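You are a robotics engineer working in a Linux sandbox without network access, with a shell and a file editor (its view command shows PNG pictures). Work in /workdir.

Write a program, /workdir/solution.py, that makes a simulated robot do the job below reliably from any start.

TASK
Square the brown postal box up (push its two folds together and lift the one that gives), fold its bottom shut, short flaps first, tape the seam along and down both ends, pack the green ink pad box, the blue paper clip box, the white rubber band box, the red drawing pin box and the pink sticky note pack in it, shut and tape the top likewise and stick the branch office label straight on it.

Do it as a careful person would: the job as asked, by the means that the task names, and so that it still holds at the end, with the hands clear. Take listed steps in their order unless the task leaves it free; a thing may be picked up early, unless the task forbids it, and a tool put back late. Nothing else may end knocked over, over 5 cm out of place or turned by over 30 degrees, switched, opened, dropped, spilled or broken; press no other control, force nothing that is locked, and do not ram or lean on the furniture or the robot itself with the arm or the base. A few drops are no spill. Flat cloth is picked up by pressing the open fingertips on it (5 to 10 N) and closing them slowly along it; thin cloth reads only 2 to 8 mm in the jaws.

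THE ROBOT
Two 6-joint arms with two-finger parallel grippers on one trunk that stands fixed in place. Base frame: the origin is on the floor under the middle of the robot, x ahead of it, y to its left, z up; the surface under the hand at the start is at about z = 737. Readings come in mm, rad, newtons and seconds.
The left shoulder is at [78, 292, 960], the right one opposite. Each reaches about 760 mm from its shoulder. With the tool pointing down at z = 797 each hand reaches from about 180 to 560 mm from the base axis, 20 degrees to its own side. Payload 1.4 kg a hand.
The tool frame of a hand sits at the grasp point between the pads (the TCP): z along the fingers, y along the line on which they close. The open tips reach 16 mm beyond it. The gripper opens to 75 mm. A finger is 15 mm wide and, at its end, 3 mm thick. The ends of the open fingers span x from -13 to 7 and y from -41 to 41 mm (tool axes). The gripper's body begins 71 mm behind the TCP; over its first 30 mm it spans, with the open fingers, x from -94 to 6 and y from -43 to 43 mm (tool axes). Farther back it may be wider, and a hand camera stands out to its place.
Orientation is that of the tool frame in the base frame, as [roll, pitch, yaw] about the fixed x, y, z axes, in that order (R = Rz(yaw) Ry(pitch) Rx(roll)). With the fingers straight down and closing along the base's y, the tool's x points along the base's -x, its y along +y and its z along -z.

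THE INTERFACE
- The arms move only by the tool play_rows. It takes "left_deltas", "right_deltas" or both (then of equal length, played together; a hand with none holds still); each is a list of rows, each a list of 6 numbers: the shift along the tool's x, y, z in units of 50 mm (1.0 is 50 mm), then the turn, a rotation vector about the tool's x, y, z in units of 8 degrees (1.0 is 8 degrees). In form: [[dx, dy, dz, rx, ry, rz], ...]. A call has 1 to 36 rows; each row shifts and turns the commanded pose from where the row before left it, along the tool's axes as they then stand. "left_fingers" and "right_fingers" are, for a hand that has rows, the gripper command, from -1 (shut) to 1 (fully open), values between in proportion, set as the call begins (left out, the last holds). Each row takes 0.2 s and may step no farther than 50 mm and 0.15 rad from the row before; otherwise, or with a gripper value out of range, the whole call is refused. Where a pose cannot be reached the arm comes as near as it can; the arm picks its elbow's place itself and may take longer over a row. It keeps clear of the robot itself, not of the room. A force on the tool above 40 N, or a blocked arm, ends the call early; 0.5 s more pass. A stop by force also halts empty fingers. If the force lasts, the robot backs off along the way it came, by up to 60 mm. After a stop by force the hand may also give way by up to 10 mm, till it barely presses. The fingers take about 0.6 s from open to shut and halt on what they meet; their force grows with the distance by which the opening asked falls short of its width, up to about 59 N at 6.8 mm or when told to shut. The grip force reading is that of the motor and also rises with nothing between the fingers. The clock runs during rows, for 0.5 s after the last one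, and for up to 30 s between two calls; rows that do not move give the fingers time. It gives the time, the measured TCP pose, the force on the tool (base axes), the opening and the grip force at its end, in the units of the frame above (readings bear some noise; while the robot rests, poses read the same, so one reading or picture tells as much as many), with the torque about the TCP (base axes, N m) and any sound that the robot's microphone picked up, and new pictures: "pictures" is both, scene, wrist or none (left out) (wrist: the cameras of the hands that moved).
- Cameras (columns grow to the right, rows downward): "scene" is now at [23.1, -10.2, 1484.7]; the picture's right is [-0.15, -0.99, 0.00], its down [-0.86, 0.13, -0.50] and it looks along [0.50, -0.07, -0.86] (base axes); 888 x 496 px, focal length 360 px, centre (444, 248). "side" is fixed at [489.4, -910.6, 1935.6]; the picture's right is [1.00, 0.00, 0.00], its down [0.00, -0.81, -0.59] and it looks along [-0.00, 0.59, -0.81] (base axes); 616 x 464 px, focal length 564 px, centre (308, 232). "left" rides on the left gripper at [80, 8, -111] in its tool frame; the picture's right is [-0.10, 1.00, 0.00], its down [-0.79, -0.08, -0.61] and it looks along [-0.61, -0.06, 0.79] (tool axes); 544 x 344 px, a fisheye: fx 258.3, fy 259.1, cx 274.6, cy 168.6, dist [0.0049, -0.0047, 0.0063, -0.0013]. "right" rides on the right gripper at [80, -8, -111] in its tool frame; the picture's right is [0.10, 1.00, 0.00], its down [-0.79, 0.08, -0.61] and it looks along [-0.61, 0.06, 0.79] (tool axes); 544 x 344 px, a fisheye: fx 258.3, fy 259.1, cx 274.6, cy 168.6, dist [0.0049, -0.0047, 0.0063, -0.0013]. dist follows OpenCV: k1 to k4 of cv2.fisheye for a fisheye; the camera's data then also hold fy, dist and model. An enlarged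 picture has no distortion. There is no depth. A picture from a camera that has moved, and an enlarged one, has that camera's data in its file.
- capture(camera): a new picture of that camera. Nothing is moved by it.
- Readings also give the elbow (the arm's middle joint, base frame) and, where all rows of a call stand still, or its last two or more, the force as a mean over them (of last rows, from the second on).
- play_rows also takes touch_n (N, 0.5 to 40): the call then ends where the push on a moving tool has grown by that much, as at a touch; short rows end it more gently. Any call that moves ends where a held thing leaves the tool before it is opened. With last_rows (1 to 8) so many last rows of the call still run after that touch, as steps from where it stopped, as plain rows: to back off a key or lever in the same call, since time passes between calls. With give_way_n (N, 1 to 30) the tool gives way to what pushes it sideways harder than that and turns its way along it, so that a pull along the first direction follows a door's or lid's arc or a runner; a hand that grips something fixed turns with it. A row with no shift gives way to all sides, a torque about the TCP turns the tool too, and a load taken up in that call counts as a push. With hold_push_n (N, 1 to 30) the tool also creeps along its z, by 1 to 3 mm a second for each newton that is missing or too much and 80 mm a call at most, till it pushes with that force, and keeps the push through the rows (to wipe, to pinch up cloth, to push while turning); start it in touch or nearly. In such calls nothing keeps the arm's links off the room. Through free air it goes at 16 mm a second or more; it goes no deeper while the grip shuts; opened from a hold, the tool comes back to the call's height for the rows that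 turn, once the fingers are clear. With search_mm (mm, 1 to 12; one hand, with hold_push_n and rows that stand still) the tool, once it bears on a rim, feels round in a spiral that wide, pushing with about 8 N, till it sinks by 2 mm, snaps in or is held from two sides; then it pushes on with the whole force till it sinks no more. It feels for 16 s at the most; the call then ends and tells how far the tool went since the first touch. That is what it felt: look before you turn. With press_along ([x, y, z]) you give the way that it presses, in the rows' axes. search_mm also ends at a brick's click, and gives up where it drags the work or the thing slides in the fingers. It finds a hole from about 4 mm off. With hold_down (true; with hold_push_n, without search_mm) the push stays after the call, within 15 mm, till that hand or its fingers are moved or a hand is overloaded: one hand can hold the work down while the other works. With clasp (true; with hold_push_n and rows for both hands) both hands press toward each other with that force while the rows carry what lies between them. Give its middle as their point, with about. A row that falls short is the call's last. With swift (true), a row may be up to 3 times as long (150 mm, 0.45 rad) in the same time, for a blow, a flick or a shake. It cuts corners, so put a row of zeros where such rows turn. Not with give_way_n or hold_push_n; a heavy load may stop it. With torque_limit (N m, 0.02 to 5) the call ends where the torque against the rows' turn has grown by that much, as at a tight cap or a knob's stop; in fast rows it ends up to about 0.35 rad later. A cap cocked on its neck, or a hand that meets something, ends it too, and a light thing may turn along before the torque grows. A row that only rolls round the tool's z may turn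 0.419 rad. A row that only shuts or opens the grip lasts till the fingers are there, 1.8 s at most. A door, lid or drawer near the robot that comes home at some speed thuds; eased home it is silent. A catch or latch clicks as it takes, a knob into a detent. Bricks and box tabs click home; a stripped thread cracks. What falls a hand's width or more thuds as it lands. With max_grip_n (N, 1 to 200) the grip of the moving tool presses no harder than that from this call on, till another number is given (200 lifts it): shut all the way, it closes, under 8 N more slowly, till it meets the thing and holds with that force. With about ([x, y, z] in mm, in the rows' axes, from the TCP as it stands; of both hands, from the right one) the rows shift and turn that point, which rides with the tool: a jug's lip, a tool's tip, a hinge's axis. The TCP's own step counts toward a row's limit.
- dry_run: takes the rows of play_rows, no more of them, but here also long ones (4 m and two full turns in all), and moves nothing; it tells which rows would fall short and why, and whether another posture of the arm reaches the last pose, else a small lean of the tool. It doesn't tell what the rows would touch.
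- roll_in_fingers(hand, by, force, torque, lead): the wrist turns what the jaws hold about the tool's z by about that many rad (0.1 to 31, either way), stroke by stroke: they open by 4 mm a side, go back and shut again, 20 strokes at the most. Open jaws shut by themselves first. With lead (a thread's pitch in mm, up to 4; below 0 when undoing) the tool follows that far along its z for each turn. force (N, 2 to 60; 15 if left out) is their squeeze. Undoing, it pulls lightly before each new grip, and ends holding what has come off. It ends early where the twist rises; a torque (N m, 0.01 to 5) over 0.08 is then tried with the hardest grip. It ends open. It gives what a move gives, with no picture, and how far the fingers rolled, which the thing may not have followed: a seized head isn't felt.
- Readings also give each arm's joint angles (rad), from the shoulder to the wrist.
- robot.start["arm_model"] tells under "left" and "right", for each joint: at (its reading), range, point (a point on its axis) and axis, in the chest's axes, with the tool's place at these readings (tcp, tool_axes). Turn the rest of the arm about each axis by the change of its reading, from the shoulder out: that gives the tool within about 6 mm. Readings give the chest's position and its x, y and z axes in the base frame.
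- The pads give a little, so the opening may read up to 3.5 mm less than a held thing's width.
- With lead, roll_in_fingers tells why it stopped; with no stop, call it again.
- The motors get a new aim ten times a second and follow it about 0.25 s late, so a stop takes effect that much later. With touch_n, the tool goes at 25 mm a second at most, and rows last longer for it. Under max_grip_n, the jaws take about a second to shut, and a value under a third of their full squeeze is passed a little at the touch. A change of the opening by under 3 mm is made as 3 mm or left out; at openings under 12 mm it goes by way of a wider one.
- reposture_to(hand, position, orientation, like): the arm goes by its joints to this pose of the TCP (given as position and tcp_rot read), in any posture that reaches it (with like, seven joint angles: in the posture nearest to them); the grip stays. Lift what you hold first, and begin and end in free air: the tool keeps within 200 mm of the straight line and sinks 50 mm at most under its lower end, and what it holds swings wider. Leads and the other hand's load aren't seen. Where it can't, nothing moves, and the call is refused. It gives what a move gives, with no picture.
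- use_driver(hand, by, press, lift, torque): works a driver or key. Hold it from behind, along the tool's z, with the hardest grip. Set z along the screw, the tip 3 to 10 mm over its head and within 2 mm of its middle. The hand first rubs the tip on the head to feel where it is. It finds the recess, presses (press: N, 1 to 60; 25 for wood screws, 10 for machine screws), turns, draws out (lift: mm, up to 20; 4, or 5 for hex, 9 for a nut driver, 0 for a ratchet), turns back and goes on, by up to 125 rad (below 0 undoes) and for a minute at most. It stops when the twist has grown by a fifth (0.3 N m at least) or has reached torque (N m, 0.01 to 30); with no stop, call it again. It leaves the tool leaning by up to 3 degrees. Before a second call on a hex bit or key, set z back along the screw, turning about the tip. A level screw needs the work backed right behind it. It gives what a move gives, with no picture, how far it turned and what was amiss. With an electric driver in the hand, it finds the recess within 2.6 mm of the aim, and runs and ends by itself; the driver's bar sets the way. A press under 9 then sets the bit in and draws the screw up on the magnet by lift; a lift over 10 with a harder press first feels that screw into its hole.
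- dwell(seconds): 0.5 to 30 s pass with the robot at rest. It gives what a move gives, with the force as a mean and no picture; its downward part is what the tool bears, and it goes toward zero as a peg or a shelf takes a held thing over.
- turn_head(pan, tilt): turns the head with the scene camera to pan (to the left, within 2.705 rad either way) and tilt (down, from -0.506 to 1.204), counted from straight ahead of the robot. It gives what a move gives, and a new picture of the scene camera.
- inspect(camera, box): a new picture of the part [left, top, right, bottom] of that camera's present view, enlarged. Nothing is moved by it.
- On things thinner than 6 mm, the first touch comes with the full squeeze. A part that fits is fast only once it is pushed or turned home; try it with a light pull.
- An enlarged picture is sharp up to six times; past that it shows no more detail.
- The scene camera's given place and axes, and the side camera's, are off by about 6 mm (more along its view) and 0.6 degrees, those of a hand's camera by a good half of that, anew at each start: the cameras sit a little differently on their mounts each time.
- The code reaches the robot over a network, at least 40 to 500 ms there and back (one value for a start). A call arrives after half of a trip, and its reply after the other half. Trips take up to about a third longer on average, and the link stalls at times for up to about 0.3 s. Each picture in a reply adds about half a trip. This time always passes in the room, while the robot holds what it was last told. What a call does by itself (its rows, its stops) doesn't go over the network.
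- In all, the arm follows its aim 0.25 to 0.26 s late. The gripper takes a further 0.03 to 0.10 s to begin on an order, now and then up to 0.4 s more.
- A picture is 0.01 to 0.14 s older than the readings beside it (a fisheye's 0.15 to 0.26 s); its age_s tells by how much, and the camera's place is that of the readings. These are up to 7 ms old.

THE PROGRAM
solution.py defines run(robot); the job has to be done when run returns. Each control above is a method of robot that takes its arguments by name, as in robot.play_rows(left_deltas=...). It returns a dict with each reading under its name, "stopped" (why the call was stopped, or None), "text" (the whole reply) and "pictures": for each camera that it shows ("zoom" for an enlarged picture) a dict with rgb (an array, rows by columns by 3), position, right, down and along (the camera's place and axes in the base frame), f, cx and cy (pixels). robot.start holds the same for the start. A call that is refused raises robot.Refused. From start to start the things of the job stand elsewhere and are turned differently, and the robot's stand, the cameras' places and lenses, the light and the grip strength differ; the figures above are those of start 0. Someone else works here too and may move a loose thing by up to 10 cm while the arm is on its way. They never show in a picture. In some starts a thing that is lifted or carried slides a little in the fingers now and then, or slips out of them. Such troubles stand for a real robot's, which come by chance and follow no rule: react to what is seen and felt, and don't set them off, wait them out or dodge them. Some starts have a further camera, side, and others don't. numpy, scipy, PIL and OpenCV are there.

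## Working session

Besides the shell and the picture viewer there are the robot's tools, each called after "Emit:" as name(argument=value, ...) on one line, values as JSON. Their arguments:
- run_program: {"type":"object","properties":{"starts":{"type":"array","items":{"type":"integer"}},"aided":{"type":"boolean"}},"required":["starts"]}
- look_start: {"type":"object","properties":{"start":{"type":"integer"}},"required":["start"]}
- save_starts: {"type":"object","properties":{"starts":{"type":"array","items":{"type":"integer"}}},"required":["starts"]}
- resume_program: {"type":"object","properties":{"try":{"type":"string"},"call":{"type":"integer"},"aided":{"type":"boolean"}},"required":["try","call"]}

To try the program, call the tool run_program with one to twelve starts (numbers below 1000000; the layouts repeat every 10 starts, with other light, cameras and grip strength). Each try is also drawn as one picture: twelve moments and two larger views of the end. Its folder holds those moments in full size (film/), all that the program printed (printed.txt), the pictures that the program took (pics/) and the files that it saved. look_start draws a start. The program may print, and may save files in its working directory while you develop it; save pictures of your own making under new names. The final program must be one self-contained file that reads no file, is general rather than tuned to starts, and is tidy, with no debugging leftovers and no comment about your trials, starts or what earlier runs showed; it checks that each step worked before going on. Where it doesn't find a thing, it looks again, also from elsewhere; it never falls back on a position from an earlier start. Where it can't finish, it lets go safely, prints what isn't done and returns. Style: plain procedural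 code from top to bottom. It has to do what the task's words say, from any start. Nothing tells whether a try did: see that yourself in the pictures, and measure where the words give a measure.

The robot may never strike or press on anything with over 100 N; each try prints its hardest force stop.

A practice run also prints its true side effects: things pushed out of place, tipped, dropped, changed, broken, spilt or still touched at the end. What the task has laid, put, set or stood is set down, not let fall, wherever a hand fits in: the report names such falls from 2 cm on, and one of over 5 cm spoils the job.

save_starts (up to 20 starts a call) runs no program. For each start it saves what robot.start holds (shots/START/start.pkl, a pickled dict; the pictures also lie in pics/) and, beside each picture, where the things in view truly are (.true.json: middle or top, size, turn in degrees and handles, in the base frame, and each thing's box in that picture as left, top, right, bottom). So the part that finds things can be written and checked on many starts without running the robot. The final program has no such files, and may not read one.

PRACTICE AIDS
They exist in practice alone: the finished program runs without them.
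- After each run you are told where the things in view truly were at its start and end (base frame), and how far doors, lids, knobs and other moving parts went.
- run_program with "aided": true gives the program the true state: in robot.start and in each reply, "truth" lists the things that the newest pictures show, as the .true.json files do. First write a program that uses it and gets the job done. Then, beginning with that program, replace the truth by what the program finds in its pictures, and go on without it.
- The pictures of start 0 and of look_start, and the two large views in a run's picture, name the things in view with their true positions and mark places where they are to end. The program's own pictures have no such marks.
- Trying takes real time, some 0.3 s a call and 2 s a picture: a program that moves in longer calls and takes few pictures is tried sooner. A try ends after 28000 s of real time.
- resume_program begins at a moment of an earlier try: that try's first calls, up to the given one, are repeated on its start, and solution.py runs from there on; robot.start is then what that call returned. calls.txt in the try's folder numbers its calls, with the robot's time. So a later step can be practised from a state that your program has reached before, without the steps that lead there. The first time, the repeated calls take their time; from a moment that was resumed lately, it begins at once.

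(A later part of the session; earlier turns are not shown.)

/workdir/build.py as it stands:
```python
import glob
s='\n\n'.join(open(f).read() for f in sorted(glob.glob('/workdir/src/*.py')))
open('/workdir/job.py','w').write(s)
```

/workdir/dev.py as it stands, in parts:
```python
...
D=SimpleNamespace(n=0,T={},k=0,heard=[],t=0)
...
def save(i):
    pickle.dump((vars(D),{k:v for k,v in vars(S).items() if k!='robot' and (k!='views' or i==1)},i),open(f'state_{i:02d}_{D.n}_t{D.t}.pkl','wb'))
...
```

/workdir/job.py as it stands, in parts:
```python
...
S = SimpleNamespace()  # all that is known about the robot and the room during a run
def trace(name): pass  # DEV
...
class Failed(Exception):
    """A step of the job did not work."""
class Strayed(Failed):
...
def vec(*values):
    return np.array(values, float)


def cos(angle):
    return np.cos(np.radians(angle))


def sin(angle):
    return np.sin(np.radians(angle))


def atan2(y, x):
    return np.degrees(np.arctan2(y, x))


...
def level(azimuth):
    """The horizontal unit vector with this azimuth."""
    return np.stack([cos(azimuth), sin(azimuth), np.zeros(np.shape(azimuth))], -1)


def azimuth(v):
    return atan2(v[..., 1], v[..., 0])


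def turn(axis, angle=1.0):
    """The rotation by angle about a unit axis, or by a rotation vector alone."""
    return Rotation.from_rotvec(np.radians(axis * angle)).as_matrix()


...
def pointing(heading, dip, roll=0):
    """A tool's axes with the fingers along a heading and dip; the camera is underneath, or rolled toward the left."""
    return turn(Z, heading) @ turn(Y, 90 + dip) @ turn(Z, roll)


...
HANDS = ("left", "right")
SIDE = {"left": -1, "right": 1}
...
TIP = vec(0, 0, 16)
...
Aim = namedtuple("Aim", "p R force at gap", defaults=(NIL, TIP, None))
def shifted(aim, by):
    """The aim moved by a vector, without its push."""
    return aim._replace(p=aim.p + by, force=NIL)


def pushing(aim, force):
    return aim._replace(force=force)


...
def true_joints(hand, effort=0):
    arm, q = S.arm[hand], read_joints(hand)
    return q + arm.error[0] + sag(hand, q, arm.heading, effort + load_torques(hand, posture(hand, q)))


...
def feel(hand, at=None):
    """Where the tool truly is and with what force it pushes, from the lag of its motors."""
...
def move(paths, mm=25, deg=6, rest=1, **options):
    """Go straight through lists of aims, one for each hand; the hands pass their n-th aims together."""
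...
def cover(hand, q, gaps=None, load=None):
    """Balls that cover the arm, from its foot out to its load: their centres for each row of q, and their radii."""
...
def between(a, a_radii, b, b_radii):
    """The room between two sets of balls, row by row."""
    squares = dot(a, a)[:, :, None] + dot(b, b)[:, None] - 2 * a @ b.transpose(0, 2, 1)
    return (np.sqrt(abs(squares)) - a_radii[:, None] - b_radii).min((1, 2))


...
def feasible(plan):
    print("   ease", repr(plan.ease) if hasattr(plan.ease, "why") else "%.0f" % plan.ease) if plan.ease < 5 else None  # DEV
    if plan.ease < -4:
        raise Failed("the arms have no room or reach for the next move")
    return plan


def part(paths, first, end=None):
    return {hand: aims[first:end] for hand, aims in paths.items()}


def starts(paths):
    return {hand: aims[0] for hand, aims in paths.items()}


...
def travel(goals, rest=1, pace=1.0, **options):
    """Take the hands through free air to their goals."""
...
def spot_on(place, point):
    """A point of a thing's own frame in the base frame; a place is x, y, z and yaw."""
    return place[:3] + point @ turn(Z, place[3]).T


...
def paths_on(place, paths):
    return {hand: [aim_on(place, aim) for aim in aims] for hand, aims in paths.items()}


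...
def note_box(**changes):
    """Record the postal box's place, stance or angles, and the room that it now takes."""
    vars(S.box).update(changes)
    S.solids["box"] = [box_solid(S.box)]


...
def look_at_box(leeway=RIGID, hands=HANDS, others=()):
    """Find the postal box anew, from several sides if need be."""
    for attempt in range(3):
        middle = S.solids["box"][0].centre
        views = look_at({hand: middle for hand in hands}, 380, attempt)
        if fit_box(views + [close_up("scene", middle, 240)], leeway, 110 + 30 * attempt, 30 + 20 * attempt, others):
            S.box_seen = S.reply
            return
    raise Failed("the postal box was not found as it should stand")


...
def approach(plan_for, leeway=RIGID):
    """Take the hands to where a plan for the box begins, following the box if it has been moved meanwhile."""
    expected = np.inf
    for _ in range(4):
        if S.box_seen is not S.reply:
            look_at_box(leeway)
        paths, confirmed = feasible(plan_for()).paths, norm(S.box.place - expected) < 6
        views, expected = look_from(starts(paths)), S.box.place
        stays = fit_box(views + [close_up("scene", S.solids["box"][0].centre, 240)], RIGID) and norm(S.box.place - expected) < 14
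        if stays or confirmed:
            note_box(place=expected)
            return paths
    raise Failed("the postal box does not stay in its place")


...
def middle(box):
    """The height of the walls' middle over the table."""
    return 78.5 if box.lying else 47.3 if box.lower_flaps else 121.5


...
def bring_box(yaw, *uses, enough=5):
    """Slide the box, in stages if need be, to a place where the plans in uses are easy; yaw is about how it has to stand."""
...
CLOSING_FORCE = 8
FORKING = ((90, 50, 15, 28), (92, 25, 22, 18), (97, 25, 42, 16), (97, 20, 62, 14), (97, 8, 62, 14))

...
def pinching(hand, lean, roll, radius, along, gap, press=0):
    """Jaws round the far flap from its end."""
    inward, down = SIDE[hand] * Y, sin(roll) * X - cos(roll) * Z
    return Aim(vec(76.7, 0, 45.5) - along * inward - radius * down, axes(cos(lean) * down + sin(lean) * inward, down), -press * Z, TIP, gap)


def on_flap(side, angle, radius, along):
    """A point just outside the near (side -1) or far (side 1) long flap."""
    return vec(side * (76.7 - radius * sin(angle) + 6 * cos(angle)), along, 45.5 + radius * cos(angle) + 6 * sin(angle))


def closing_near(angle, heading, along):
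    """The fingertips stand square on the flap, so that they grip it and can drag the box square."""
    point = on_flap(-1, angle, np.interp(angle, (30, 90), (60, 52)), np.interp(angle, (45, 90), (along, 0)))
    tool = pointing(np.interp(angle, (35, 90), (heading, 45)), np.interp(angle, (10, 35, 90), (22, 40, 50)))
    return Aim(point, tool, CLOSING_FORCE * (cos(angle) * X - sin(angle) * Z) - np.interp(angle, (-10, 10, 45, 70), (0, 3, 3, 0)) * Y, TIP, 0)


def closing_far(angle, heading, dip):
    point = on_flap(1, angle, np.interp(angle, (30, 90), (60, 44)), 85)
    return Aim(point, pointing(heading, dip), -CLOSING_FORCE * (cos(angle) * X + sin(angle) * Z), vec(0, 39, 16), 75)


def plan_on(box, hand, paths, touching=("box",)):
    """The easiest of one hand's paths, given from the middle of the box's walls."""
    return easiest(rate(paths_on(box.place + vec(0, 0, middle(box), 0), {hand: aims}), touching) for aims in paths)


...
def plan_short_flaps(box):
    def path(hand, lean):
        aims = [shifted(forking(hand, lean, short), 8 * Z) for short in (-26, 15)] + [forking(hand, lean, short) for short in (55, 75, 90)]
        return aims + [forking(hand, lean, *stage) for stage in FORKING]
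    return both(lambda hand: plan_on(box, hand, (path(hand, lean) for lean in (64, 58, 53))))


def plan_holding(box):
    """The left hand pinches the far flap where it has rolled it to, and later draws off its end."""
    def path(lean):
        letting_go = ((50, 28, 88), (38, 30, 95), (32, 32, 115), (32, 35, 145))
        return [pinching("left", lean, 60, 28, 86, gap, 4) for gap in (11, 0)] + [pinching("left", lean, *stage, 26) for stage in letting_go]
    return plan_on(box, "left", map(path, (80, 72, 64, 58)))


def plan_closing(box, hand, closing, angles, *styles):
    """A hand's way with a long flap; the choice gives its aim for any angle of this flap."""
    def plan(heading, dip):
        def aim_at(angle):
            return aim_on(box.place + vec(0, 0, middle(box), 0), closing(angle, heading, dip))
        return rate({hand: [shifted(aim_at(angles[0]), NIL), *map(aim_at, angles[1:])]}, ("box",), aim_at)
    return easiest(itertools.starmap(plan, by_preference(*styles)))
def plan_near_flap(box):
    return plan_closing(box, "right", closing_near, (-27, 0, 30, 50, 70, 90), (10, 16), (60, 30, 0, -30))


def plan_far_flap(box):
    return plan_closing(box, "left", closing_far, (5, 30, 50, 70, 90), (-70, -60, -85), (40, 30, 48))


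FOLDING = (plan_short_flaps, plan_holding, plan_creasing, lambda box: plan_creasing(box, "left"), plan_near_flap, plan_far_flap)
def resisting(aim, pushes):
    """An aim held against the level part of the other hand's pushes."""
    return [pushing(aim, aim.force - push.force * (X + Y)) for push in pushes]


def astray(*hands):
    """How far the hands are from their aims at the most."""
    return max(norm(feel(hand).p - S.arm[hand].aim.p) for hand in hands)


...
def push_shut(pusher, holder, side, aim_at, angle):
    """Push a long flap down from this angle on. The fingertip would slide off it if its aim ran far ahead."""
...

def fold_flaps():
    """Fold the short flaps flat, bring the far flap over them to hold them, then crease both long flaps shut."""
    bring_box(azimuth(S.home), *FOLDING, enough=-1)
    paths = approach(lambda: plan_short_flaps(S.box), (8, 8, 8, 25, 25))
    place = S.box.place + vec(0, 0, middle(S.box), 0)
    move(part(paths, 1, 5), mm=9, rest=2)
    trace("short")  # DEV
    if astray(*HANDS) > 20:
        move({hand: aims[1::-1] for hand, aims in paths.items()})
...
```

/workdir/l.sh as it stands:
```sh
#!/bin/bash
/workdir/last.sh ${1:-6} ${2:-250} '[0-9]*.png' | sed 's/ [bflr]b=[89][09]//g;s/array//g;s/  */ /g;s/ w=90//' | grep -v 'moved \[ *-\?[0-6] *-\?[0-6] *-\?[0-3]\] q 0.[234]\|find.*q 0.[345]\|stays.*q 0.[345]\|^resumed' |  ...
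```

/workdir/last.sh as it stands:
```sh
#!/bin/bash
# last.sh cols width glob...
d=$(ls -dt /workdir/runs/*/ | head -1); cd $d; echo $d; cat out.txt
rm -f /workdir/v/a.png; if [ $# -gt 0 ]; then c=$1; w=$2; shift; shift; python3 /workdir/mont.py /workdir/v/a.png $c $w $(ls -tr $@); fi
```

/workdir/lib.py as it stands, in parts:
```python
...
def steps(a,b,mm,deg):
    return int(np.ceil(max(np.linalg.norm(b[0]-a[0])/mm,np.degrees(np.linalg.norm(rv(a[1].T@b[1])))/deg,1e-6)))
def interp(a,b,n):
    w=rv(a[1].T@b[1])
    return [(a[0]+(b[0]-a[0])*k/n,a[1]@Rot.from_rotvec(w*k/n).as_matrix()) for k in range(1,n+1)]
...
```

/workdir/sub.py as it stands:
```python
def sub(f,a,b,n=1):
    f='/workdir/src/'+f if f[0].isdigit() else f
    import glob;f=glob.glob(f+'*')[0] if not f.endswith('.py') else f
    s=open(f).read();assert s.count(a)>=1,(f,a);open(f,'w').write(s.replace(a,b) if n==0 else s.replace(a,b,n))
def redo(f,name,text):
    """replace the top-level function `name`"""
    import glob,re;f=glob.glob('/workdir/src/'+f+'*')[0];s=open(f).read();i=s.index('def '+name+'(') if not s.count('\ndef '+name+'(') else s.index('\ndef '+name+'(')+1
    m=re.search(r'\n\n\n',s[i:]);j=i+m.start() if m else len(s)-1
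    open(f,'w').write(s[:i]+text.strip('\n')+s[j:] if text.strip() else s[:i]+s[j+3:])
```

```bash
cd /workdir && cat > /tmp/e.py <<'EOF'
from sub import *
redo('64','closing_near','''def closing_near(angle, heading, dip):
    point = on_flap(-1, angle, np.interp(angle, (30, 90), (60, 52)), np.interp(angle, (45, 90), (50, 0)))
    return Aim(point, pointing(heading, dip), CLOSING_FORCE * (cos(angle) * X - sin(angle) * Z), TIP, 0)
''')
sub('64','(-27, 0, 30, 50, 70, 90), (10, 16), (60, 30, 0, -30))','(-27, 0, 30, 50, 70, 90), (50, 35, 65), (40, 30, 50))')
redo('64','plan_holding','''def plan_holding(box):
    """The left hand comes in from the far flap's end, pinches it, presses it on to the short flaps, and later draws off."""
    stages = ((40, 145, 40, 0), (40, 88, 40, 0), (62, 88, 11, 4), (62, 88, 0, 4), (78, 88, 0, 9),
              (60, 88, 26, 0), (46, 95, 26, 0), (41, 115, 26, 0), (41, 145, 26, 0))
    return plan_on(box, "left", ([pinching("left", lean, roll, 45, *stage) for roll, *stage in stages] for lean in (80, 72, 64, 58)))
''')
redo('64','fold_flaps','''def flatten_short_flaps():
    """Press the short flaps flat and roll the far flap over them. The left hand stays on it."""
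    paths = approach(lambda: plan_short_flaps(S.box))
    move(part(paths, 1, 5), mm=9, rest=2)
    trace("short")  # DEV
    if astray(*HANDS) > 24:
        move({hand: aims[1::-1] for hand, aims in paths.items()})
        raise Failed("the short flaps did not go flat")
    note_box(angles=vec(90, 0, 45, 90, 90))
    move(part(paths, 5), mm=5, deg=5)
    move(part(plan_holding(S.box).paths, 2, 4), mm=5, deg=3, rest=2)
    place = S.box.place + vec(0, 0, middle(S.box), 0)
    lean = np.degrees(np.arcsin(S.arm["right"].aim.R[:, 2] @ level(place[3] + 90)))
    move(paths_on(place, {"right": [pinching("right", lean, 59, 20, along, 17) for along in (72, 145)]}), mm=18)


def fold_flaps():
    """Shut the flaps, short ones first. The near flap would jam on them unless the far one holds them quite flat."""
    look_at_box(vec(5, 50, 50, 45, 45))
    bring_box(azimuth(S.home), *FOLDING, enough=-1)
    if S.box.angles[2] < 22:
        flatten_short_flaps()
    else:
        move(part(approach(lambda: plan_holding(S.box)), 1, 4), mm=10, deg=4, rest=2)
    holding, near = plan_holding(S.box).paths, feasible(plan_near_flap(S.box))
    move(part(holding, 4, 5), mm=5, deg=3)
    trace("out")  # DEV
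    travel(starts(near.paths), rest=0)
    push_shut("right", "left", -1, near.choice, -10)
    trace("near")  # DEV
    move(part(holding, 5), mm=18)
    note_box(angles=vec(90, 90, 40, 90, 90))
    trace("left out")  # DEV
    far = feasible(plan_far_flap(S.box))
    travel({"left": shifted(far.paths["left"][0], 25 * Z)}, rest=0)
    move(part(far.paths, 0, 1), rest=0)
    push_shut("left", "right", 1, far.choice, 40)
    trace("far")  # DEV
    move({hand: [shifted(S.arm[hand].aim, rise * Z) for rise in (0, 75)] for hand in HANDS}, mm=10)
    note_box(angles=vec(90, 50, 50, 90, 90))
    trace("free")  # DEV
    look_at_box(vec(5, 50, 50, 0, 0))
    if min(S.box.angles[1:3]) < 38:
        raise Failed("the long flaps did not go down")
''')
sub('64','(5, 30, 50, 70, 90), (-70','(15, 40, 70, 90), (-70')
sub('60','''        if S.box_seen is not S.reply:
            look_at_box(leeway)
''','''        look_at_box(leeway)
''')
sub('55','''    """Find the postal box anew, from several sides if need be."""
''','''    """Find the postal box anew, from several sides if need be, unless it has only just been seen."""
    if S.box_seen is S.reply:
        return
''')
EOF
PYTHONPATH=/workdir python3 /tmp/e.py; python3 build.py
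```

```text
(no output)
```

Emit:
resume_program(try="079_start3", call=79, aided=true)

```text
start 3: the program ran to its end; ended at 315 s after 36 calls; force stops 0; side effects: post carton back bottom is still touched; post carton front bottom is still touched; post carton left bottom is still touched; picture: runs/082_start3/film.png
truly, at the start (base frame, mm): green ink pad box middle [517.0, 435.0, 769.0], turned -92.0 degrees; brown postal box inside top [455.0, 153.0, 828.0], turned -102.0 degrees; blue paper clip box middle [407.0, 438.0, 771.0], turned -92.0 degrees; white rubber band box middle [582.0, 343.0, 773.0], turned -92.0 degrees; red drawing pin box middle [400.0, 348.0, 772.0], turned -92.0 degrees; pink sticky note pack middle [488.0, 345.0, 774.0], turned -92.0 degrees; branch office label middle [406.0, -366.0, 825.0], turned -100.0 degrees; brown postal box back bottom flap middle [381.0, 16.0, 761.0], turned to 0.0 degrees (shut 90.0, open 0.0); brown postal box right bottom flap middle [377.0, -19.0, 754.0], turned to -0.0 degrees (shut 90.0, open 0.0); brown postal box back wall middle [463.0, -2.0, 761.0], turned to 178.0 degrees (shut 90.0, open 0.0); brown postal box right wall middle [455.0, -36.0, 754.0], turned to 2.0 degrees (shut 90.0, open 0.0); brown postal box front bottom flap middle [412.0, 163.0, 752.0], turned to 0.0 degrees (shut 90.0, open 0.0); brown postal box left bottom flap middle [423.0, 196.0, 758.0], turned to 0.0 degrees (shut 90.0, open 0.0); brown postal box left wall middle [501.0, 179.0, 758.0], turned to 2.0 degrees (shut 90.0, open 0.0); brown postal box back top flap middle [545.0, -19.0, 761.0], turned to 0.0 degrees (shut 90.0, open 0.0); brown postal box right top flap middle [534.0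, -52.0, 754.0], turned to -0.0 degrees (shut 90.0, open 0.0)
truly, at the end (base frame, mm): brown postal box middle [338.0, 25.0, 873.0], turned -91.0 degrees; green ink pad box middle [517.0, 435.0, 769.0], turned -92.0 degrees; brown postal box inside top [415.0, 24.0, 913.0], turned -91.0 degrees; blue paper clip box middle [407.0, 438.0, 771.0], turned -92.0 degrees; white rubber band box middle [582.0, 343.0, 773.0], turned -92.0 degrees; red drawing pin box middle [400.0, 348.0, 772.0], turned -92.0 degrees; pink sticky note pack middle [488.0, 345.0, 774.0], turned -92.0 degrees; branch office label middle [406.0, -366.0, 825.0], turned -100.0 degrees; brown postal box front bottom flap middle [350.0, 26.0, 955.0], turned to 18.3 degrees (shut 90.0, open 0.0); brown postal box left bottom flap middle [414.0, 95.0, 915.0], turned to 88.6 degrees (shut 90.0, open 0.0); brown postal box left wall middle [417.0, 132.0, 871.0], turned to 87.4 degrees (shut 90.0, open 0.0); brown postal box back bottom flap middle [454.0, 17.0, 926.0], turned to 79.5 degrees (shut 90.0, open 0.0); brown postal box back wall middle [491.0, 16.0, 873.0], turned to 92.6 degrees (shut 90.0, open 0.0); brown postal box left top flap middle [417.0, 131.0, 791.0], turned to -0.0 degrees (shut 90.0, open 0.0); brown postal box right bottom flap middle [415.0, -53.0, 916.0], turned to 89.4 degrees (shut 90.0, open 0.0); brown postal box back top flap middle [490.0, 14.0, 789.0], turned to 2.1 degrees (shut 90.0, open 0.0)
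truly, parts that move: brown postal box back bottom flap turns from 90 (shut) to 0 (open) degrees: 0 at the start, -0.4 to 79.5 on the way, 79.5 at the end; brown postal box right bottom flap turns from 90 (shut) to 0 (open) degrees: -0 at the start, -0 to 114.5 on the way, 89.4 at the end; brown postal box back wall turns from 90 (shut) to 0 (open) degrees: 178 at the start, 92.5 to 178 on the way, 92.6 at the end; brown postal box right wall turns from 90 (shut) to 0 (open) degrees: 2 at the start, 2 to 87.5 on the way, 87.5 at the end; brown postal box front bottom flap turns from 90 (shut) to 0 (open) degrees: 0 at the start, -1.1 to 18.3 on the way, 18.3 at the end; brown postal box left bottom flap turns from 90 (shut) to 0 (open) degrees: 0 at the start, 0 to 115.7 on the way, 88.6 at the end; brown postal box left wall turns from 90 (shut) to 0 (open) degrees: 2 at the start, 2 to 87.5 on the way, 87.4 at the end; brown postal box back top flap turns from 90 (shut) to 0 (open) degrees: 0 at the start, -1.1 to 2.1 on the way, 2.1 at the end
```

```bash
cd /workdir && ./l.sh 6 220
```

```text
/workdir/runs/082_start3/
== 5 fold_flaps call 79 t 250.6
83 short [-0.9 2.5 1.7] yaw-0.2 w=87 lb=115 rb=114 | l[ -7 5 -14]F[ 1 0 -4] r[ -8 -4 -14]F[ 0 0 -5]
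92 out [-15. 6.1 1.7] yaw+2.7 w=87 bb=78 lb=88 | l[ 1 2 -2]F[ 0 -1 -9]
 goal 14 angle 4 r 48 vigour 1.0 96 flap [-15.4 6. 2.5] yaw+2.8 w=87 bb=79 fb=17 lb=88 | l[-1 2 -4]F[-9 1 -9] r[-11 -2 -12]F[ 9 -1 0]
 goal 28 angle 4 r 47 vigour 1.2 98 flap [-9. 6.9 3.6] yaw+4.3 w=87 bb=79 fb=17 lb=88 | l[ 4 4 -4]F[-12 2 -9] r[-22 -1 -8]F[13 1 -5]
 goal 28 angle 3 r 47 vigour 1.7 100 flap [-8.8 7.1 3.6] yaw+4.4 w=87 bb=79 fb=17 lb=88 | l[ 5 4 -4]F[-16 2 -8] r[-22 -1 -9]F[17 0 -6]
 goal 27 angle 3 r 46 vigour 2.2 102 flap [-8.6 7.2 3.6] yaw+4.5 w=87 bb=79 fb=17 lb=88 | l[ 5 5 -4]F[-20 3 -8] r[-20 -1 -10]F[20 -1 -5]
 goal 27 angle 3 r 46 vigour 2.2 104 flap [-8.5 7. 3.5] yaw+4.6 w=87 bb=79 fb=18 lb=88 | l[ 5 5 -4]F[-20 3 -8] r[-20 -1 -10]F[20 -1 -5]
 goal 27 angle 3 r 46 vigour 2.2 106 flap [-8.2 7. 3.4] yaw+4.7 w=87 bb=79 fb=18 lb=88 | l[ 6 5 -4]F[-20 3 -8] r[-20 -1 -10]F[20 -1 -5]
 goal 27 angle 3 r 46 vigour 2.2 108 flap [-8.2 6.9 3.4] yaw+4.8 w=87 bb=79 fb=18 lb=88 | l[ 6 5 -4]F[-20 3 -8] r[-20 -2 -10]F[20 -1 -5]
 goal 27 angle 3 r 46 vigour 2.2 110 flap [-8.2 6.9 3.4] yaw+4.8 w=87 bb=79 fb=18 lb=88 | l[ 6 5 -4]F[-21 3 -8] r[-20 -2 -10]F[20 -1 -5]
 goal 27 angle 3 r 46 vigour 2.2 112 flap [-8.2 6.9 3.4] yaw+4.8 w=87 bb=79 fb=18 lb=88 | l[ 6 5 -4]F[-21 3 -8] r[-20 -2 -10]F[20 -1 -5]
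 goal 27 angle 3 r 46 vigour 2.2 114 flap [-8.2 6.9 3.4] yaw+4.8 w=87 bb=79 fb=18 lb=88 | l[ 6 5 -4]F[-21 3 -8] r[-20 -2 -10]F[20 -1 -5]
Trouble with folding the bottom shut: a long flap did not go down.
114 in fold_flaps push_shut
115 trouble [-8.2 6.9 3.4] yaw+4.8 w=87 bb=79 fb=18 lb=88 | l[ 6 5 -4]F[-21 3 -8] r[-20 -2 -10]F[20 -1 -5]
ENOUGH Error
```

```bash
cd /workdir && cat > /tmp/e.py <<'EOF'
from sub import *
sub('64','FORKING = ((90, 50, 15, 28), (92, 25, 22, 18), (97, 25, 42, 16), (97, 20, 62, 14), (97, 8, 62, 14))','FORKING = ((92, 50, 15, 28), (97, 25, 22, 18), (100, 25, 44, 16))\nOTHER = {"left": "right", "right": "left"}')
redo('64','closing_near','''def closing_near(hand, angle, heading, dip):
    point = on_flap(-1, angle, np.interp(angle, (30, 90), (62, 52)), SIDE[hand] * np.interp(angle, (45, 90), (50, 0)))
    return Aim(point, pointing(SIDE[hand] * heading, dip), CLOSING_FORCE * (cos(angle) * X - sin(angle) * Z), TIP, 0)
''')
redo('64','closing_far','''def closing_far(hand, angle, heading, dip):
    point, fingertip = on_flap(1, angle, np.interp(angle, (30, 90), (62, 44)), -85 * SIDE[hand]), TIP - 39 * SIDE[hand] * Y
    return Aim(point, pointing(SIDE[hand] * heading, dip), -CLOSING_FORCE * (cos(angle) * X + sin(angle) * Z), fingertip, 75)
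''')
redo('64','plan_holding','')
sub('64','closing(angle, heading, dip))\n        return rate','closing(hand, angle, heading, dip))\n        return rate')
redo('64','plan_near_flap','''def keeper(box):
    """The hand at the end whose short flap touches the near wall, as one does unless the box is quite square."""
    return "right" if box.angles[0] > 90.5 else "left"


def plan_near_flap(box):
    return plan_closing(box, OTHER[keeper(box)], closing_near, (-27, 0, 30, 50, 70, 90), (50, 35, 65), (40, 30, 50))
''')
redo('64','plan_far_flap','''def plan_far_flap(box):
    return plan_closing(box, keeper(box), closing_far, (0, 20, 45, 70, 90), (70, 60, 85), (40, 30, 48))
''')
redo('64','flatten_short_flaps','''def flatten_short_flaps():
    """Press the short flaps down past the rim and roll the far flap half way over them."""
    paths = approach(lambda: plan_short_flaps(S.box))
    move(part(paths, 1, 5), mm=9, rest=2)
    trace("short")  # DEV
    if astray(*HANDS) > 26:
        move({hand: aims[1::-1] for hand, aims in paths.items()})
        raise Failed("the short flaps did not go flat")
    note_box(angles=vec(S.box.angles[0], 0, 20, 90, 90))
    move(part(paths, 5), mm=5, deg=5)
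    trace("rolled")  # DEV


def draw_off(hand):
    """Draw jaws that are astride the far flap off its end."""
    aim = S.arm[hand].aim
    move({hand: [shifted(aim, -back * aim.R[:, 2]) for back in (5, 85)]}, mm=18, rest=0)
''')
redo('64','fold_flaps','''def fold_flaps():
    """Shut the flaps, short ones first. The near flap would jam on the short flap that touches it, so that one is kept down."""
    look_at_box(vec(5, 50, 50, 45, 45))
    bring_box(azimuth(S.home), *FOLDING, enough=-1)
    if S.box.angles[1] < 30:
        flatten_short_flaps()
    near, far = feasible(plan_near_flap(S.box)), feasible(plan_far_flap(S.box))
    for plan, side, angle in ((near, -1, S.box.angles[1] - 10), (far, 1, S.box.angles[2])):
        (hand, (start, *_)), = plan.paths.items()
        if S.arm[hand].aim.force.any():
            draw_off(hand)
        trace("out")  # DEV
        travel({hand: shifted(start, 25 * Z)}, rest=0)
        move({hand: [start]}, rest=0)
        push_shut(hand, side, plan.choice, angle)
    trace("far")  # DEV
    move({hand: [shifted(S.arm[hand].aim, rise * Z) for rise in (0, 75)] for hand in HANDS}, mm=10)
    note_box(angles=vec(90, 50, 50, 90, 90))
    look_at_box(vec(5, 50, 50, 0, 0))
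    if min(S.box.angles[1:3]) < 38:
        raise Failed("the long flaps did not go down")
''')
redo('64','push_shut','''def push_shut(pusher, side, aim_at, angle):
    """Push a long flap down from this angle on. The fingertip would slide off it if its aim ran far ahead."""
    holder, vigour = OTHER[pusher], 1
    hold, held = S.arm[holder].aim, feel(holder).p
    hinge = spot_on(S.box.place, vec(76.7 * side, 0, middle(S.box) + 45.5))
    for _ in range(10):
        goal = min(angle + 24, 90)
        aim = pushing(aim_at(goal), vigour * aim_at((angle + goal) / 2).force)
        move({pusher: [aim], holder: resisting(hold, [aim]) if hold.force.any() else [hold]}, mm=7, rest=2)
        x, _, z = (feel(pusher).p - (feel(holder).p - held) * (X + Y) - hinge) @ turn(Z, S.box.place[3])
        angle = atan2(-side * x, z) + 6
        print("   goal %.0f angle %.0f r %.0f vigour %.1f" % (goal, angle, np.hypot(x, z), vigour), end=" "); trace("flap")  # DEV
        vigour = max(vigour + (goal - angle) / 50, 0.8)
        if np.hypot(x, z) < 28 or vigour > 2.2:
            break
        if angle > 80:
            return move({pusher: [pushing(aim_at(90), -(CLOSING_FORCE * vigour + 4) * Z)], holder: [hold]}, mm=7)
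    raise Failed("a long flap did not go down")
''')
EOF
PYTHONPATH=/workdir python3 /tmp/e.py; python3 build.py
```

```text
(no output)
```

Emit:
resume_program(try="079_start3", call=79, aided=true)

```text
start 3: the program crashed; ended at 251 s after 0 calls; force stops 0; side effects: none; picture: runs/083_start3/film.png
truly, at the start (base frame, mm): green ink pad box middle [517.0, 435.0, 769.0], turned -92.0 degrees; brown postal box inside top [455.0, 153.0, 828.0], turned -102.0 degrees; blue paper clip box middle [407.0, 438.0, 771.0], turned -92.0 degrees; white rubber band box middle [582.0, 343.0, 773.0], turned -92.0 degrees; red drawing pin box middle [400.0, 348.0, 772.0], turned -92.0 degrees; pink sticky note pack middle [488.0, 345.0, 774.0], turned -92.0 degrees; branch office label middle [406.0, -366.0, 825.0], turned -100.0 degrees; brown postal box back bottom flap middle [381.0, 16.0, 761.0], turned to 0.0 degrees (shut 90.0, open 0.0); brown postal box right bottom flap middle [377.0, -19.0, 754.0], turned to -0.0 degrees (shut 90.0, open 0.0); brown postal box back wall middle [463.0, -2.0, 761.0], turned to 178.0 degrees (shut 90.0, open 0.0); brown postal box right wall middle [455.0, -36.0, 754.0], turned to 2.0 degrees (shut 90.0, open 0.0); brown postal box front bottom flap middle [412.0, 163.0, 752.0], turned to 0.0 degrees (shut 90.0, open 0.0); brown postal box left bottom flap middle [423.0, 196.0, 758.0], turned to 0.0 degrees (shut 90.0, open 0.0); brown postal box left wall middle [501.0, 179.0, 758.0], turned to 2.0 degrees (shut 90.0, open 0.0); brown postal box back top flap middle [545.0, -19.0, 761.0], turned to 0.0 degrees (shut 90.0, open 0.0); brown postal box right top flap middle [534.0, -52.0, 754.0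], turned to -0.0 degrees (shut 90.0, open 0.0)
truly, at the end (base frame, mm): brown postal box middle [344.0, 26.0, 871.0], turned -96.0 degrees; green ink pad box middle [517.0, 435.0, 769.0], turned -92.0 degrees; brown postal box inside top [420.0, 18.0, 911.0], turned -96.0 degrees; blue paper clip box middle [407.0, 438.0, 771.0], turned -92.0 degrees; white rubber band box middle [582.0, 343.0, 773.0], turned -92.0 degrees; red drawing pin box middle [400.0, 348.0, 772.0], turned -92.0 degrees; pink sticky note pack middle [488.0, 345.0, 774.0], turned -92.0 degrees; branch office label middle [406.0, -366.0, 825.0], turned -100.0 degrees; brown postal box front bottom flap middle [343.0, 26.0, 955.0], turned to -1.1 degrees (shut 90.0, open 0.0); brown postal box right bottom flap middle [412.0, -70.0, 941.0], turned to 44.2 degrees (shut 90.0, open 0.0); brown postal box left bottom flap middle [427.0, 95.0, 934.0], turned to 56.9 degrees (shut 90.0, open 0.0); brown postal box right wall middle [408.0, -96.0, 871.0], turned to 87.5 degrees (shut 90.0, open 0.0); brown postal box back bottom flap middle [496.0, 4.0, 955.0], turned to -0.4 degrees (shut 90.0, open 0.0); brown postal box left wall middle [432.0, 126.0, 871.0], turned to 87.5 degrees (shut 90.0, open 0.0); brown postal box back wall middle [496.0, 4.0, 871.0], turned to 92.5 degrees (shut 90.0, open 0.0); brown postal box front top flap middle [345.0, 26.0, 788.0], turned to 1.4 degrees (shut 90.0, open 0.0)
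truly, parts that move: brown postal box back bottom flap turns from 90 (shut) to 0 (open) degrees: 0 at the start, -0.4 to 0 on the way, -0.4 at the end; brown postal box right bottom flap turns from 90 (shut) to 0 (open) degrees: -0 at the start, -0 to 44.2 on the way, 44.2 at the end; brown postal box back wall turns from 90 (shut) to 0 (open) degrees: 178 at the start, 92.5 to 178 on the way, 92.5 at the end; brown postal box right wall turns from 90 (shut) to 0 (open) degrees: 2 at the start, 2 to 87.5 on the way, 87.5 at the end; brown postal box front bottom flap turns from 90 (shut) to 0 (open) degrees: 0 at the start, -1.1 to 0 on the way, -1.1 at the end; brown postal box left bottom flap turns from 90 (shut) to 0 (open) degrees: 0 at the start, 0 to 56.9 on the way, 56.9 at the end; brown postal box left wall turns from 90 (shut) to 0 (open) degrees: 2 at the start, 2 to 87.5 on the way, 87.5 at the end; brown postal box back top flap turns from 90 (shut) to 0 (open) degrees: 0 at the start, 0 to 0 on the way, 0 at the end
Traceback (most recent call last):
  File "solution.py", line 3, in <module>
    import dev
  File "/workdir/dev.py", line 3, in <module>
    import job
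  File "/workdir/job.py", line 1554, in <module>
    FOLDING = (plan_short_flaps, plan_holding, plan_creasing, lambda box: plan_creasing(box, "left"), plan_near_flap, plan_far_flap)
                                 ^^^^^^^^^^^^
NameError: name 'plan_holding' is not defined. Did you mean: 'plan_sliding'?
```

```bash
cd /workdir && ./l.sh 6 220
```

```text
/workdir/runs/083_start3/cat: out.txt: No such file or directory
ls: cannot access '[0-9]*.png': No such file or directory
Traceback (most recent call last):
  File "/workdir/mont.py", line 15, in <module>
    mont(sys.argv[4:],sys.argv[1],int(sys.argv[2]),int(sys.argv[3]))
    ~~~~^^^^^^^^^^^^^^^^^^^^^^^^^^^^^^^^^^^^^^^^^^^^^^^^^^^^^^^^^^^^
  File "/workdir/mont.py", line 6, in mont
    W=max(i.width for i in ims);H=max(i.height for i in ims)
ValueError: max() iterable argument is empty
```

```bash
cd /workdir && cat > /tmp/e.py <<'EOF'
from sub import *
sub('64','plan_short_flaps, plan_holding,','plan_short_flaps,')
EOF
cat > ed <<'EOF'
#!/bin/bash
# ed: python edit script on stdin, then build and lint
cd /workdir; (echo "from sub import *"; cat) > /tmp/e.py; PYTHONPATH=/workdir python3 /tmp/e.py && python3 build.py && python3 lint.py
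EOF
cat > lint.py <<'EOF'
import ast,builtins,sys,re
sys.dont_write_bytecode=True
import job
src=open('job.py').read();t=ast.parse(src)
for f in [n for n in t.body if isinstance(n,ast.FunctionDef)]:
    bound={n.id for n in ast.walk(f) if isinstance(n,ast.Name) and not isinstance(n.ctx,ast.Load)}|{n.arg for n in ast.walk(f) if isinstance(n,ast.arg)}|{n.name for n in ast.walk(f) if isinstance(n,(ast.FunctionDef,ast.ExceptHandler))}
    for n in ast.walk(f):
        if isinstance(n,ast.Name) and n.id not in bound and not hasattr(job,n.id) and not hasattr(builtins,n.id): print('UNDEFINED',f.name,n.id)
for k in vars(job):
    if not k.startswith('_') and len(re.findall(r'\b'+k+r'\b',src))<2 and k!='run': print('UNUSED',k)
EOF
chmod +x ed; PYTHONPATH=/workdir python3 /tmp/e.py; python3 build.py; python3 lint.py
```

```text
UNUSED at_height
UNUSED photo
```

Emit:
resume_program(try="079_start3", call=79, aided=true)

```text
start 3: the program ran to its end; ended at 291 s after 22 calls; force stops 0; side effects: post carton left bottom is still touched; post carton back bottom is still touched; post carton front bottom is still touched; picture: runs/084_start3/film.png
truly, at the start (base frame, mm): green ink pad box middle [517.0, 435.0, 769.0], turned -92.0 degrees; brown postal box inside top [455.0, 153.0, 828.0], turned -102.0 degrees; blue paper clip box middle [407.0, 438.0, 771.0], turned -92.0 degrees; white rubber band box middle [582.0, 343.0, 773.0], turned -92.0 degrees; red drawing pin box middle [400.0, 348.0, 772.0], turned -92.0 degrees; pink sticky note pack middle [488.0, 345.0, 774.0], turned -92.0 degrees; branch office label middle [406.0, -366.0, 825.0], turned -100.0 degrees; brown postal box back bottom flap middle [381.0, 16.0, 761.0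], turned to 0.0 degrees (shut 90.0, open 0.0); brown postal box right bottom flap middle [377.0, -19.0, 754.0], turned to -0.0 degrees (shut 90.0, open 0.0); brown postal box back wall middle [463.0, -2.0, 761.0], turned to 178.0 degrees (shut 90.0, open 0.0); brown postal box right wall middle [455.0, -36.0, 754.0], turned to 2.0 degrees (shut 90.0, open 0.0); brown postal box front bottom flap middle [412.0, 163.0, 752.0], turned to 0.0 degrees (shut 90.0, open 0.0); brown postal box left bottom flap middle [423.0, 196.0, 758.0], turned to 0.0 degrees (shut 90.0, open 0.0); brown postal box left wall middle [501.0, 179.0, 758.0], turned to 2.0 degrees (shut 90.0, open 0.0); brown postal box back top flap middle [545.0, -19.0, 761.0], turned to 0.0 degrees (shut 90.0, open 0.0); brown postal box right top flap middle [534.0, -52.0, 754.0], turned to -0.0 degrees (shut 90.0, open 0.0)
truly, at the end (base frame, mm): brown postal box middle [361.0, 17.0, 872.0], turned -90.0 degrees; green ink pad box middle [517.0, 435.0, 769.0], turned -92.0 degrees; brown postal box inside top [438.0, 18.0, 911.0], turned -90.0 degrees; blue paper clip box middle [407.0, 438.0, 771.0], turned -92.0 degrees; white rubber band box middle [582.0, 343.0, 773.0], turned -92.0 degrees; red drawing pin box middle [400.0, 348.0, 772.0], turned -92.0 degrees; pink sticky note pack middle [488.0, 345.0, 774.0], turned -92.0 degrees; branch office label middle [406.0, -366.0, 825.0], turned -100.0 degrees; brown postal box front bottom flap middle [377.0, 18.0, 952.0], turned to 25.4 degrees (shut 90.0, open 0.0); brown postal box left bottom flap middle [435.0, 89.0, 906.0], turned to 100.7 degrees (shut 90.0, open 0.0); brown postal box left wall middle [437.0, 126.0, 871.0], turned to 87.4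 degrees (shut 90.0, open 0.0); brown postal box back bottom flap middle [491.0, 12.0, 948.0], turned to 37.0 degrees (shut 90.0, open 0.0); brown postal box back wall middle [514.0, 12.0, 872.0], turned to 92.6 degrees (shut 90.0, open 0.0); brown postal box right bottom flap middle [440.0, -59.0, 915.0], turned to 88.5 degrees (shut 90.0, open 0.0); brown postal box left top flap middle [437.0, 126.0, 791.0], turned to -0.0 degrees (shut 90.0, open 0.0); brown postal box back top flap middle [511.0, 11.0, 788.0], turned to 4.7 degrees (shut 90.0, open 0.0)
truly, parts that move: brown postal box back bottom flap turns from 90 (shut) to 0 (open) degrees: 0 at the start, -0.4 to 37 on the way, 37 at the end; brown postal box right bottom flap turns from 90 (shut) to 0 (open) degrees: -0 at the start, -0 to 114.9 on the way, 88.5 at the end; brown postal box back wall turns from 90 (shut) to 0 (open) degrees: 178 at the start, 92.5 to 178 on the way, 92.6 at the end; brown postal box right wall turns from 90 (shut) to 0 (open) degrees: 2 at the start, 2 to 87.5 on the way, 87.5 at the end; brown postal box front bottom flap turns from 90 (shut) to 0 (open) degrees: 0 at the start, -1.1 to 25.4 on the way, 25.4 at the end; brown postal box left bottom flap turns from 90 (shut) to 0 (open) degrees: 0 at the start, 0 to 115.3 on the way, 100.7 at the end; brown postal box left wall turns from 90 (shut) to 0 (open) degrees: 2 at the start, 2 to 87.5 on the way, 87.4 at the end; brown postal box back top flap turns from 90 (shut) to 0 (open) degrees: 0 at the start, 0 to 4.8 on the way, 4.7 at the end
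```

```bash
cd /workdir && ./l.sh 6 220
```

```text
/workdir/runs/084_start3/
== 5 fold_flaps call 79 t 250.6
83 short [-0.9 2.8 1.7] yaw+0.1 w=87 lb=115 rb=114 | l[ -7 4 -13]F[ 1 0 -5] r[-10 -4 -14]F[ 1 0 -5]
86 rolled [-0.9 2.7 1.7] yaw-0.2 w=87 bb=36 lb=100 rb=100 | l[-4 2 3]F[ 2 -1 -8] r[-4 -4 2]F[ 3 2 -8]
88 out [-0.9 2.5 1.7] yaw-0.2 w=87 bb=36 lb=100 rb=88 | l[-2 2 3]F[ 2 -1 -8]
 goal 14 angle 25 r 57 vigour 1.0 92 flap [ 4.9 -0.3 3.1] yaw+3.4 w=87 bb=36 fb=16 lb=100 rb=88 | l[-3 2 3]F[-6 0 -7] r[ 8 -15 -7]F[ 7 1 -1]
 goal 49 angle 36 r 58 vigour 0.8 94 flap [14.3 3. 2.3] yaw+5.9 w=87 bb=36 fb=25 lb=100 rb=88 bt=4 | l[4 6 2]F[-5 0 -6] r[-7 -8 8]F[ 10 4 -10]
 goal 60 angle 36 r 58 vigour 1.1 96 flap [14.8 3.3 2.4] yaw+6.0 w=87 bb=36 fb=25 lb=100 rb=88 bt=4 | l[4 7 2]F[-5 0 -6] r[-11 5 16]F[ 11 3 -12]
 goal 60 angle 35 r 58 vigour 1.6 98 flap [14.8 3.2 2.4] yaw+6.1 w=87 bb=36 fb=25 lb=100 rb=88 bt=4 | l[5 7 2]F[-8 0 -6] r[-11 6 17]F[ 14 2 -15]
 goal 59 angle 37 r 59 vigour 2.0 100 flap [15.2 3.4 2.1] yaw+6.3 w=87 bb=37 fb=25 lb=100 rb=88 bt=4 | l[3 7 0]F[-11 1 -6] r[-10 5 16]F[ 16 2 -17]
Trouble with folding the bottom shut: a long flap did not go down.
100 in fold_flaps push_shut
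101 trouble [15.2 3.5 2.1] yaw+6.3 w=87 bb=37 fb=25 lb=100 rb=88 bt=4 | l[3 7 0]F[-11 1 -6] r[-10 5 16]F[ 16 2 -17]
ENOUGH Error
```

```bash
cd /workdir/runs && ls 084_start3/film | tail -4; python3 - <<'EOF'
from PIL import Image
a=[Image.open(f).convert('RGB').resize((500,500)) for f in ('084_start3/101_trouble.png','081_start3/115_trouble.png','082_start3/115_trouble.png')]
m=Image.new('RGB',(1500,500))
for i,x in enumerate(a): m.paste(x,(500*i,0))
m.save('/workdir/v/a.png')
EOF
```

```text
08_277s.png
09_277s.png
10_291s.png
11_291s.png
```

View /workdir/v/a.png

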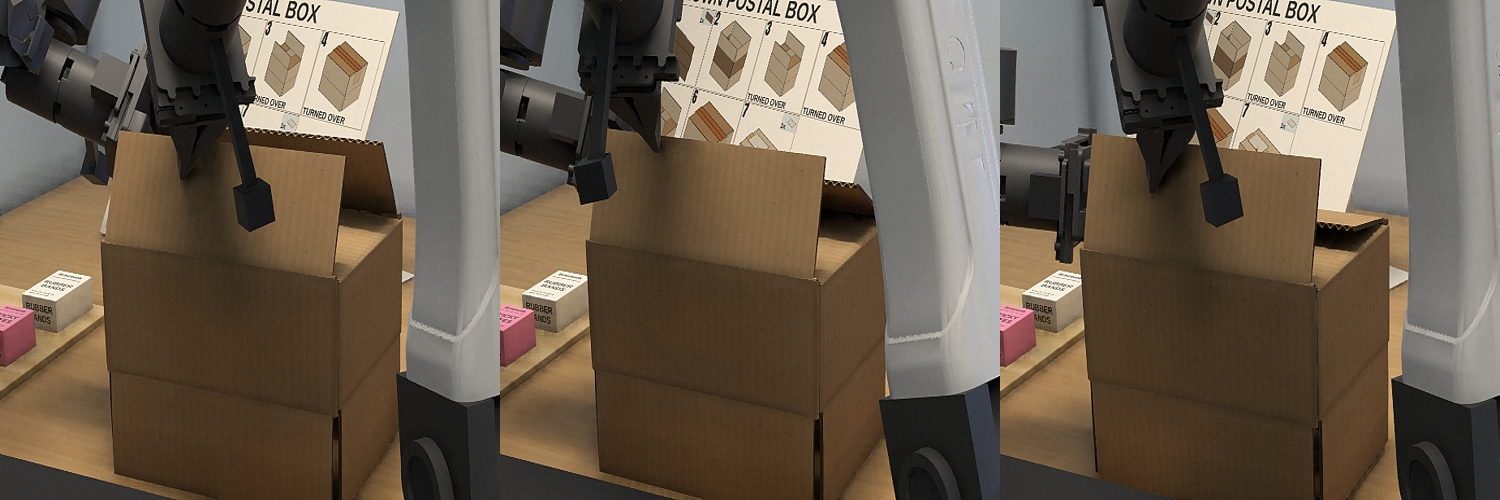

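```bash
cd /workdir && cat > exp.py <<'EOF'
from dev import *
def show(n):
    trace(n);print('    raw',S.reply['left_force'],S.reply['right_force'],S.reply['right_moment'],[D.T[k+' bottom flap']['now'] for k in ('front','back','left','right')])
def setup(steps):
    D.patience=0
    def probe():
        try: fold_flaps()
        except Failed: pass
        show('stuck');print({h:S.arm[h].q for h in HANDS})
        print('between',between(*cover('left',true_joints('left')[None]),*cover('right',true_joints('right')[None])))
        a=S.arm['right'].aim;l=S.arm['left'].aim;l=pushing(l,-7*Z)
        R=turn(Z,S.box.place[3])
        move({'right':[shifted(a,R@vec(-50,0,25))],'left':[l]});show('back')
        move({'right':[shifted(a,R@vec(-50,-70,25))]})
        for d,f in ((vec(-20,-70,18),vec(6,0,-3)),(vec(0,-70,0),vec(6,0,-6)),(vec(10,-70,-20),vec(3,0,-8))):
            b=pushing(shifted(a,R@d),R@f);move({'right':[b],'left':resisting(l,[b])},mm=7,rest=2);show('again')
    steps[5]=('p',probe)
    return steps[:6]
EOF
```

```text
(no output)
```

Emit:
resume_program(try="079_start3", call=79, aided=true)

```text
start 3: the program ran to its end; ended at 303 s after 31 calls; force stops 0; side effects: post carton left bottom is still touched; post carton back bottom is still touched; post carton front bottom is still touched; picture: runs/085_start3/film.png
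truly, at the start (base frame, mm): green ink pad box middle [517.0, 435.0, 769.0], turned -92.0 degrees; brown postal box inside top [455.0, 153.0, 828.0], turned -102.0 degrees; blue paper clip box middle [407.0, 438.0, 771.0], turned -92.0 degrees; white rubber band box middle [582.0, 343.0, 773.0], turned -92.0 degrees; red drawing pin box middle [400.0, 348.0, 772.0], turned -92.0 degrees; pink sticky note pack middle [488.0, 345.0, 774.0], turned -92.0 degrees; branch office label middle [406.0, -366.0, 825.0], turned -100.0 degrees; brown postal box back bottom flap middle [381.0, 16.0, 761.0], turned to 0.0 degrees (shut 90.0, open 0.0); brown postal box right bottom flap middle [377.0, -19.0, 754.0], turned to -0.0 degrees (shut 90.0, open 0.0); brown postal box back wall middle [463.0, -2.0, 761.0], turned to 178.0 degrees (shut 90.0, open 0.0); brown postal box right wall middle [455.0, -36.0, 754.0], turned to 2.0 degrees (shut 90.0, open 0.0); brown postal box front bottom flap middle [412.0, 163.0, 752.0], turned to 0.0 degrees (shut 90.0, open 0.0); brown postal box left bottom flap middle [423.0, 196.0, 758.0], turned to 0.0 degrees (shut 90.0, open 0.0); brown postal box left wall middle [501.0, 179.0, 758.0], turned to 2.0 degrees (shut 90.0, open 0.0); brown postal box back top flap middle [545.0, -19.0, 761.0], turned to 0.0 degrees (shut 90.0, open 0.0); brown postal box right top flap middle [534.0, -52.0, 754.0], turned to -0.0 degrees (shut 90.0, open 0.0)
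truly, at the end (base frame, mm): brown postal box middle [378.0, 12.0, 871.0], turned -82.0 degrees; green ink pad box middle [517.0, 435.0, 769.0], turned -92.0 degrees; brown postal box inside top [454.0, 22.0, 911.0], turned -82.0 degrees; blue paper clip box middle [407.0, 438.0, 771.0], turned -92.0 degrees; white rubber band box middle [582.0, 343.0, 773.0], turned -92.0 degrees; red drawing pin box middle [400.0, 348.0, 772.0], turned -92.0 degrees; pink sticky note pack middle [488.0, 345.0, 774.0], turned -92.0 degrees; branch office label middle [406.0, -366.0, 825.0], turned -100.0 degrees; brown postal box front bottom flap middle [396.0, 14.0, 950.0], turned to 28.8 degrees (shut 90.0, open 0.0); brown postal box left bottom flap middle [442.0, 92.0, 906.0], turned to 100.1 degrees (shut 90.0, open 0.0); brown postal box back bottom flap middle [508.0, 23.0, 947.0], turned to 36.8 degrees (shut 90.0, open 0.0); brown postal box left wall middle [439.0, 130.0, 871.0], turned to 87.4 degrees (shut 90.0, open 0.0); brown postal box right bottom flap middle [466.0, -54.0, 914.0], turned to 88.4 degrees (shut 90.0, open 0.0); brown postal box back wall middle [531.0, 27.0, 871.0], turned to 92.6 degrees (shut 90.0, open 0.0); brown postal box right wall middle [470.0, -92.0, 871.0], turned to 87.4 degrees (shut 90.0, open 0.0); brown postal box left top flap middle [439.0, 130.0, 791.0], turned to -0.0 degrees (shut 90.0, open 0.0)
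truly, parts that move: brown postal box back bottom flap turns from 90 (shut) to 0 (open) degrees: 0 at the start, -0.4 to 36.9 on the way, 36.8 at the end; brown postal box right bottom flap turns from 90 (shut) to 0 (open) degrees: -0 at the start, -0 to 114.6 on the way, 88.4 at the end; brown postal box back wall turns from 90 (shut) to 0 (open) degrees: 178 at the start, 92.3 to 178 on the way, 92.6 at the end; brown postal box right wall turns from 90 (shut) to 0 (open) degrees: 2 at the start, 2 to 87.7 on the way, 87.4 at the end; brown postal box front bottom flap turns from 90 (shut) to 0 (open) degrees: 0 at the start, -1.1 to 28.8 on the way, 28.8 at the end; brown postal box left bottom flap turns from 90 (shut) to 0 (open) degrees: 0 at the start, 0 to 115.7 on the way, 100.1 at the end; brown postal box left wall turns from 90 (shut) to 0 (open) degrees: 2 at the start, 2 to 87.7 on the way, 87.4 at the end; brown postal box back top flap turns from 90 (shut) to 0 (open) degrees: 0 at the start, 0 to 4.6 on the way, 2.8 at the end
```

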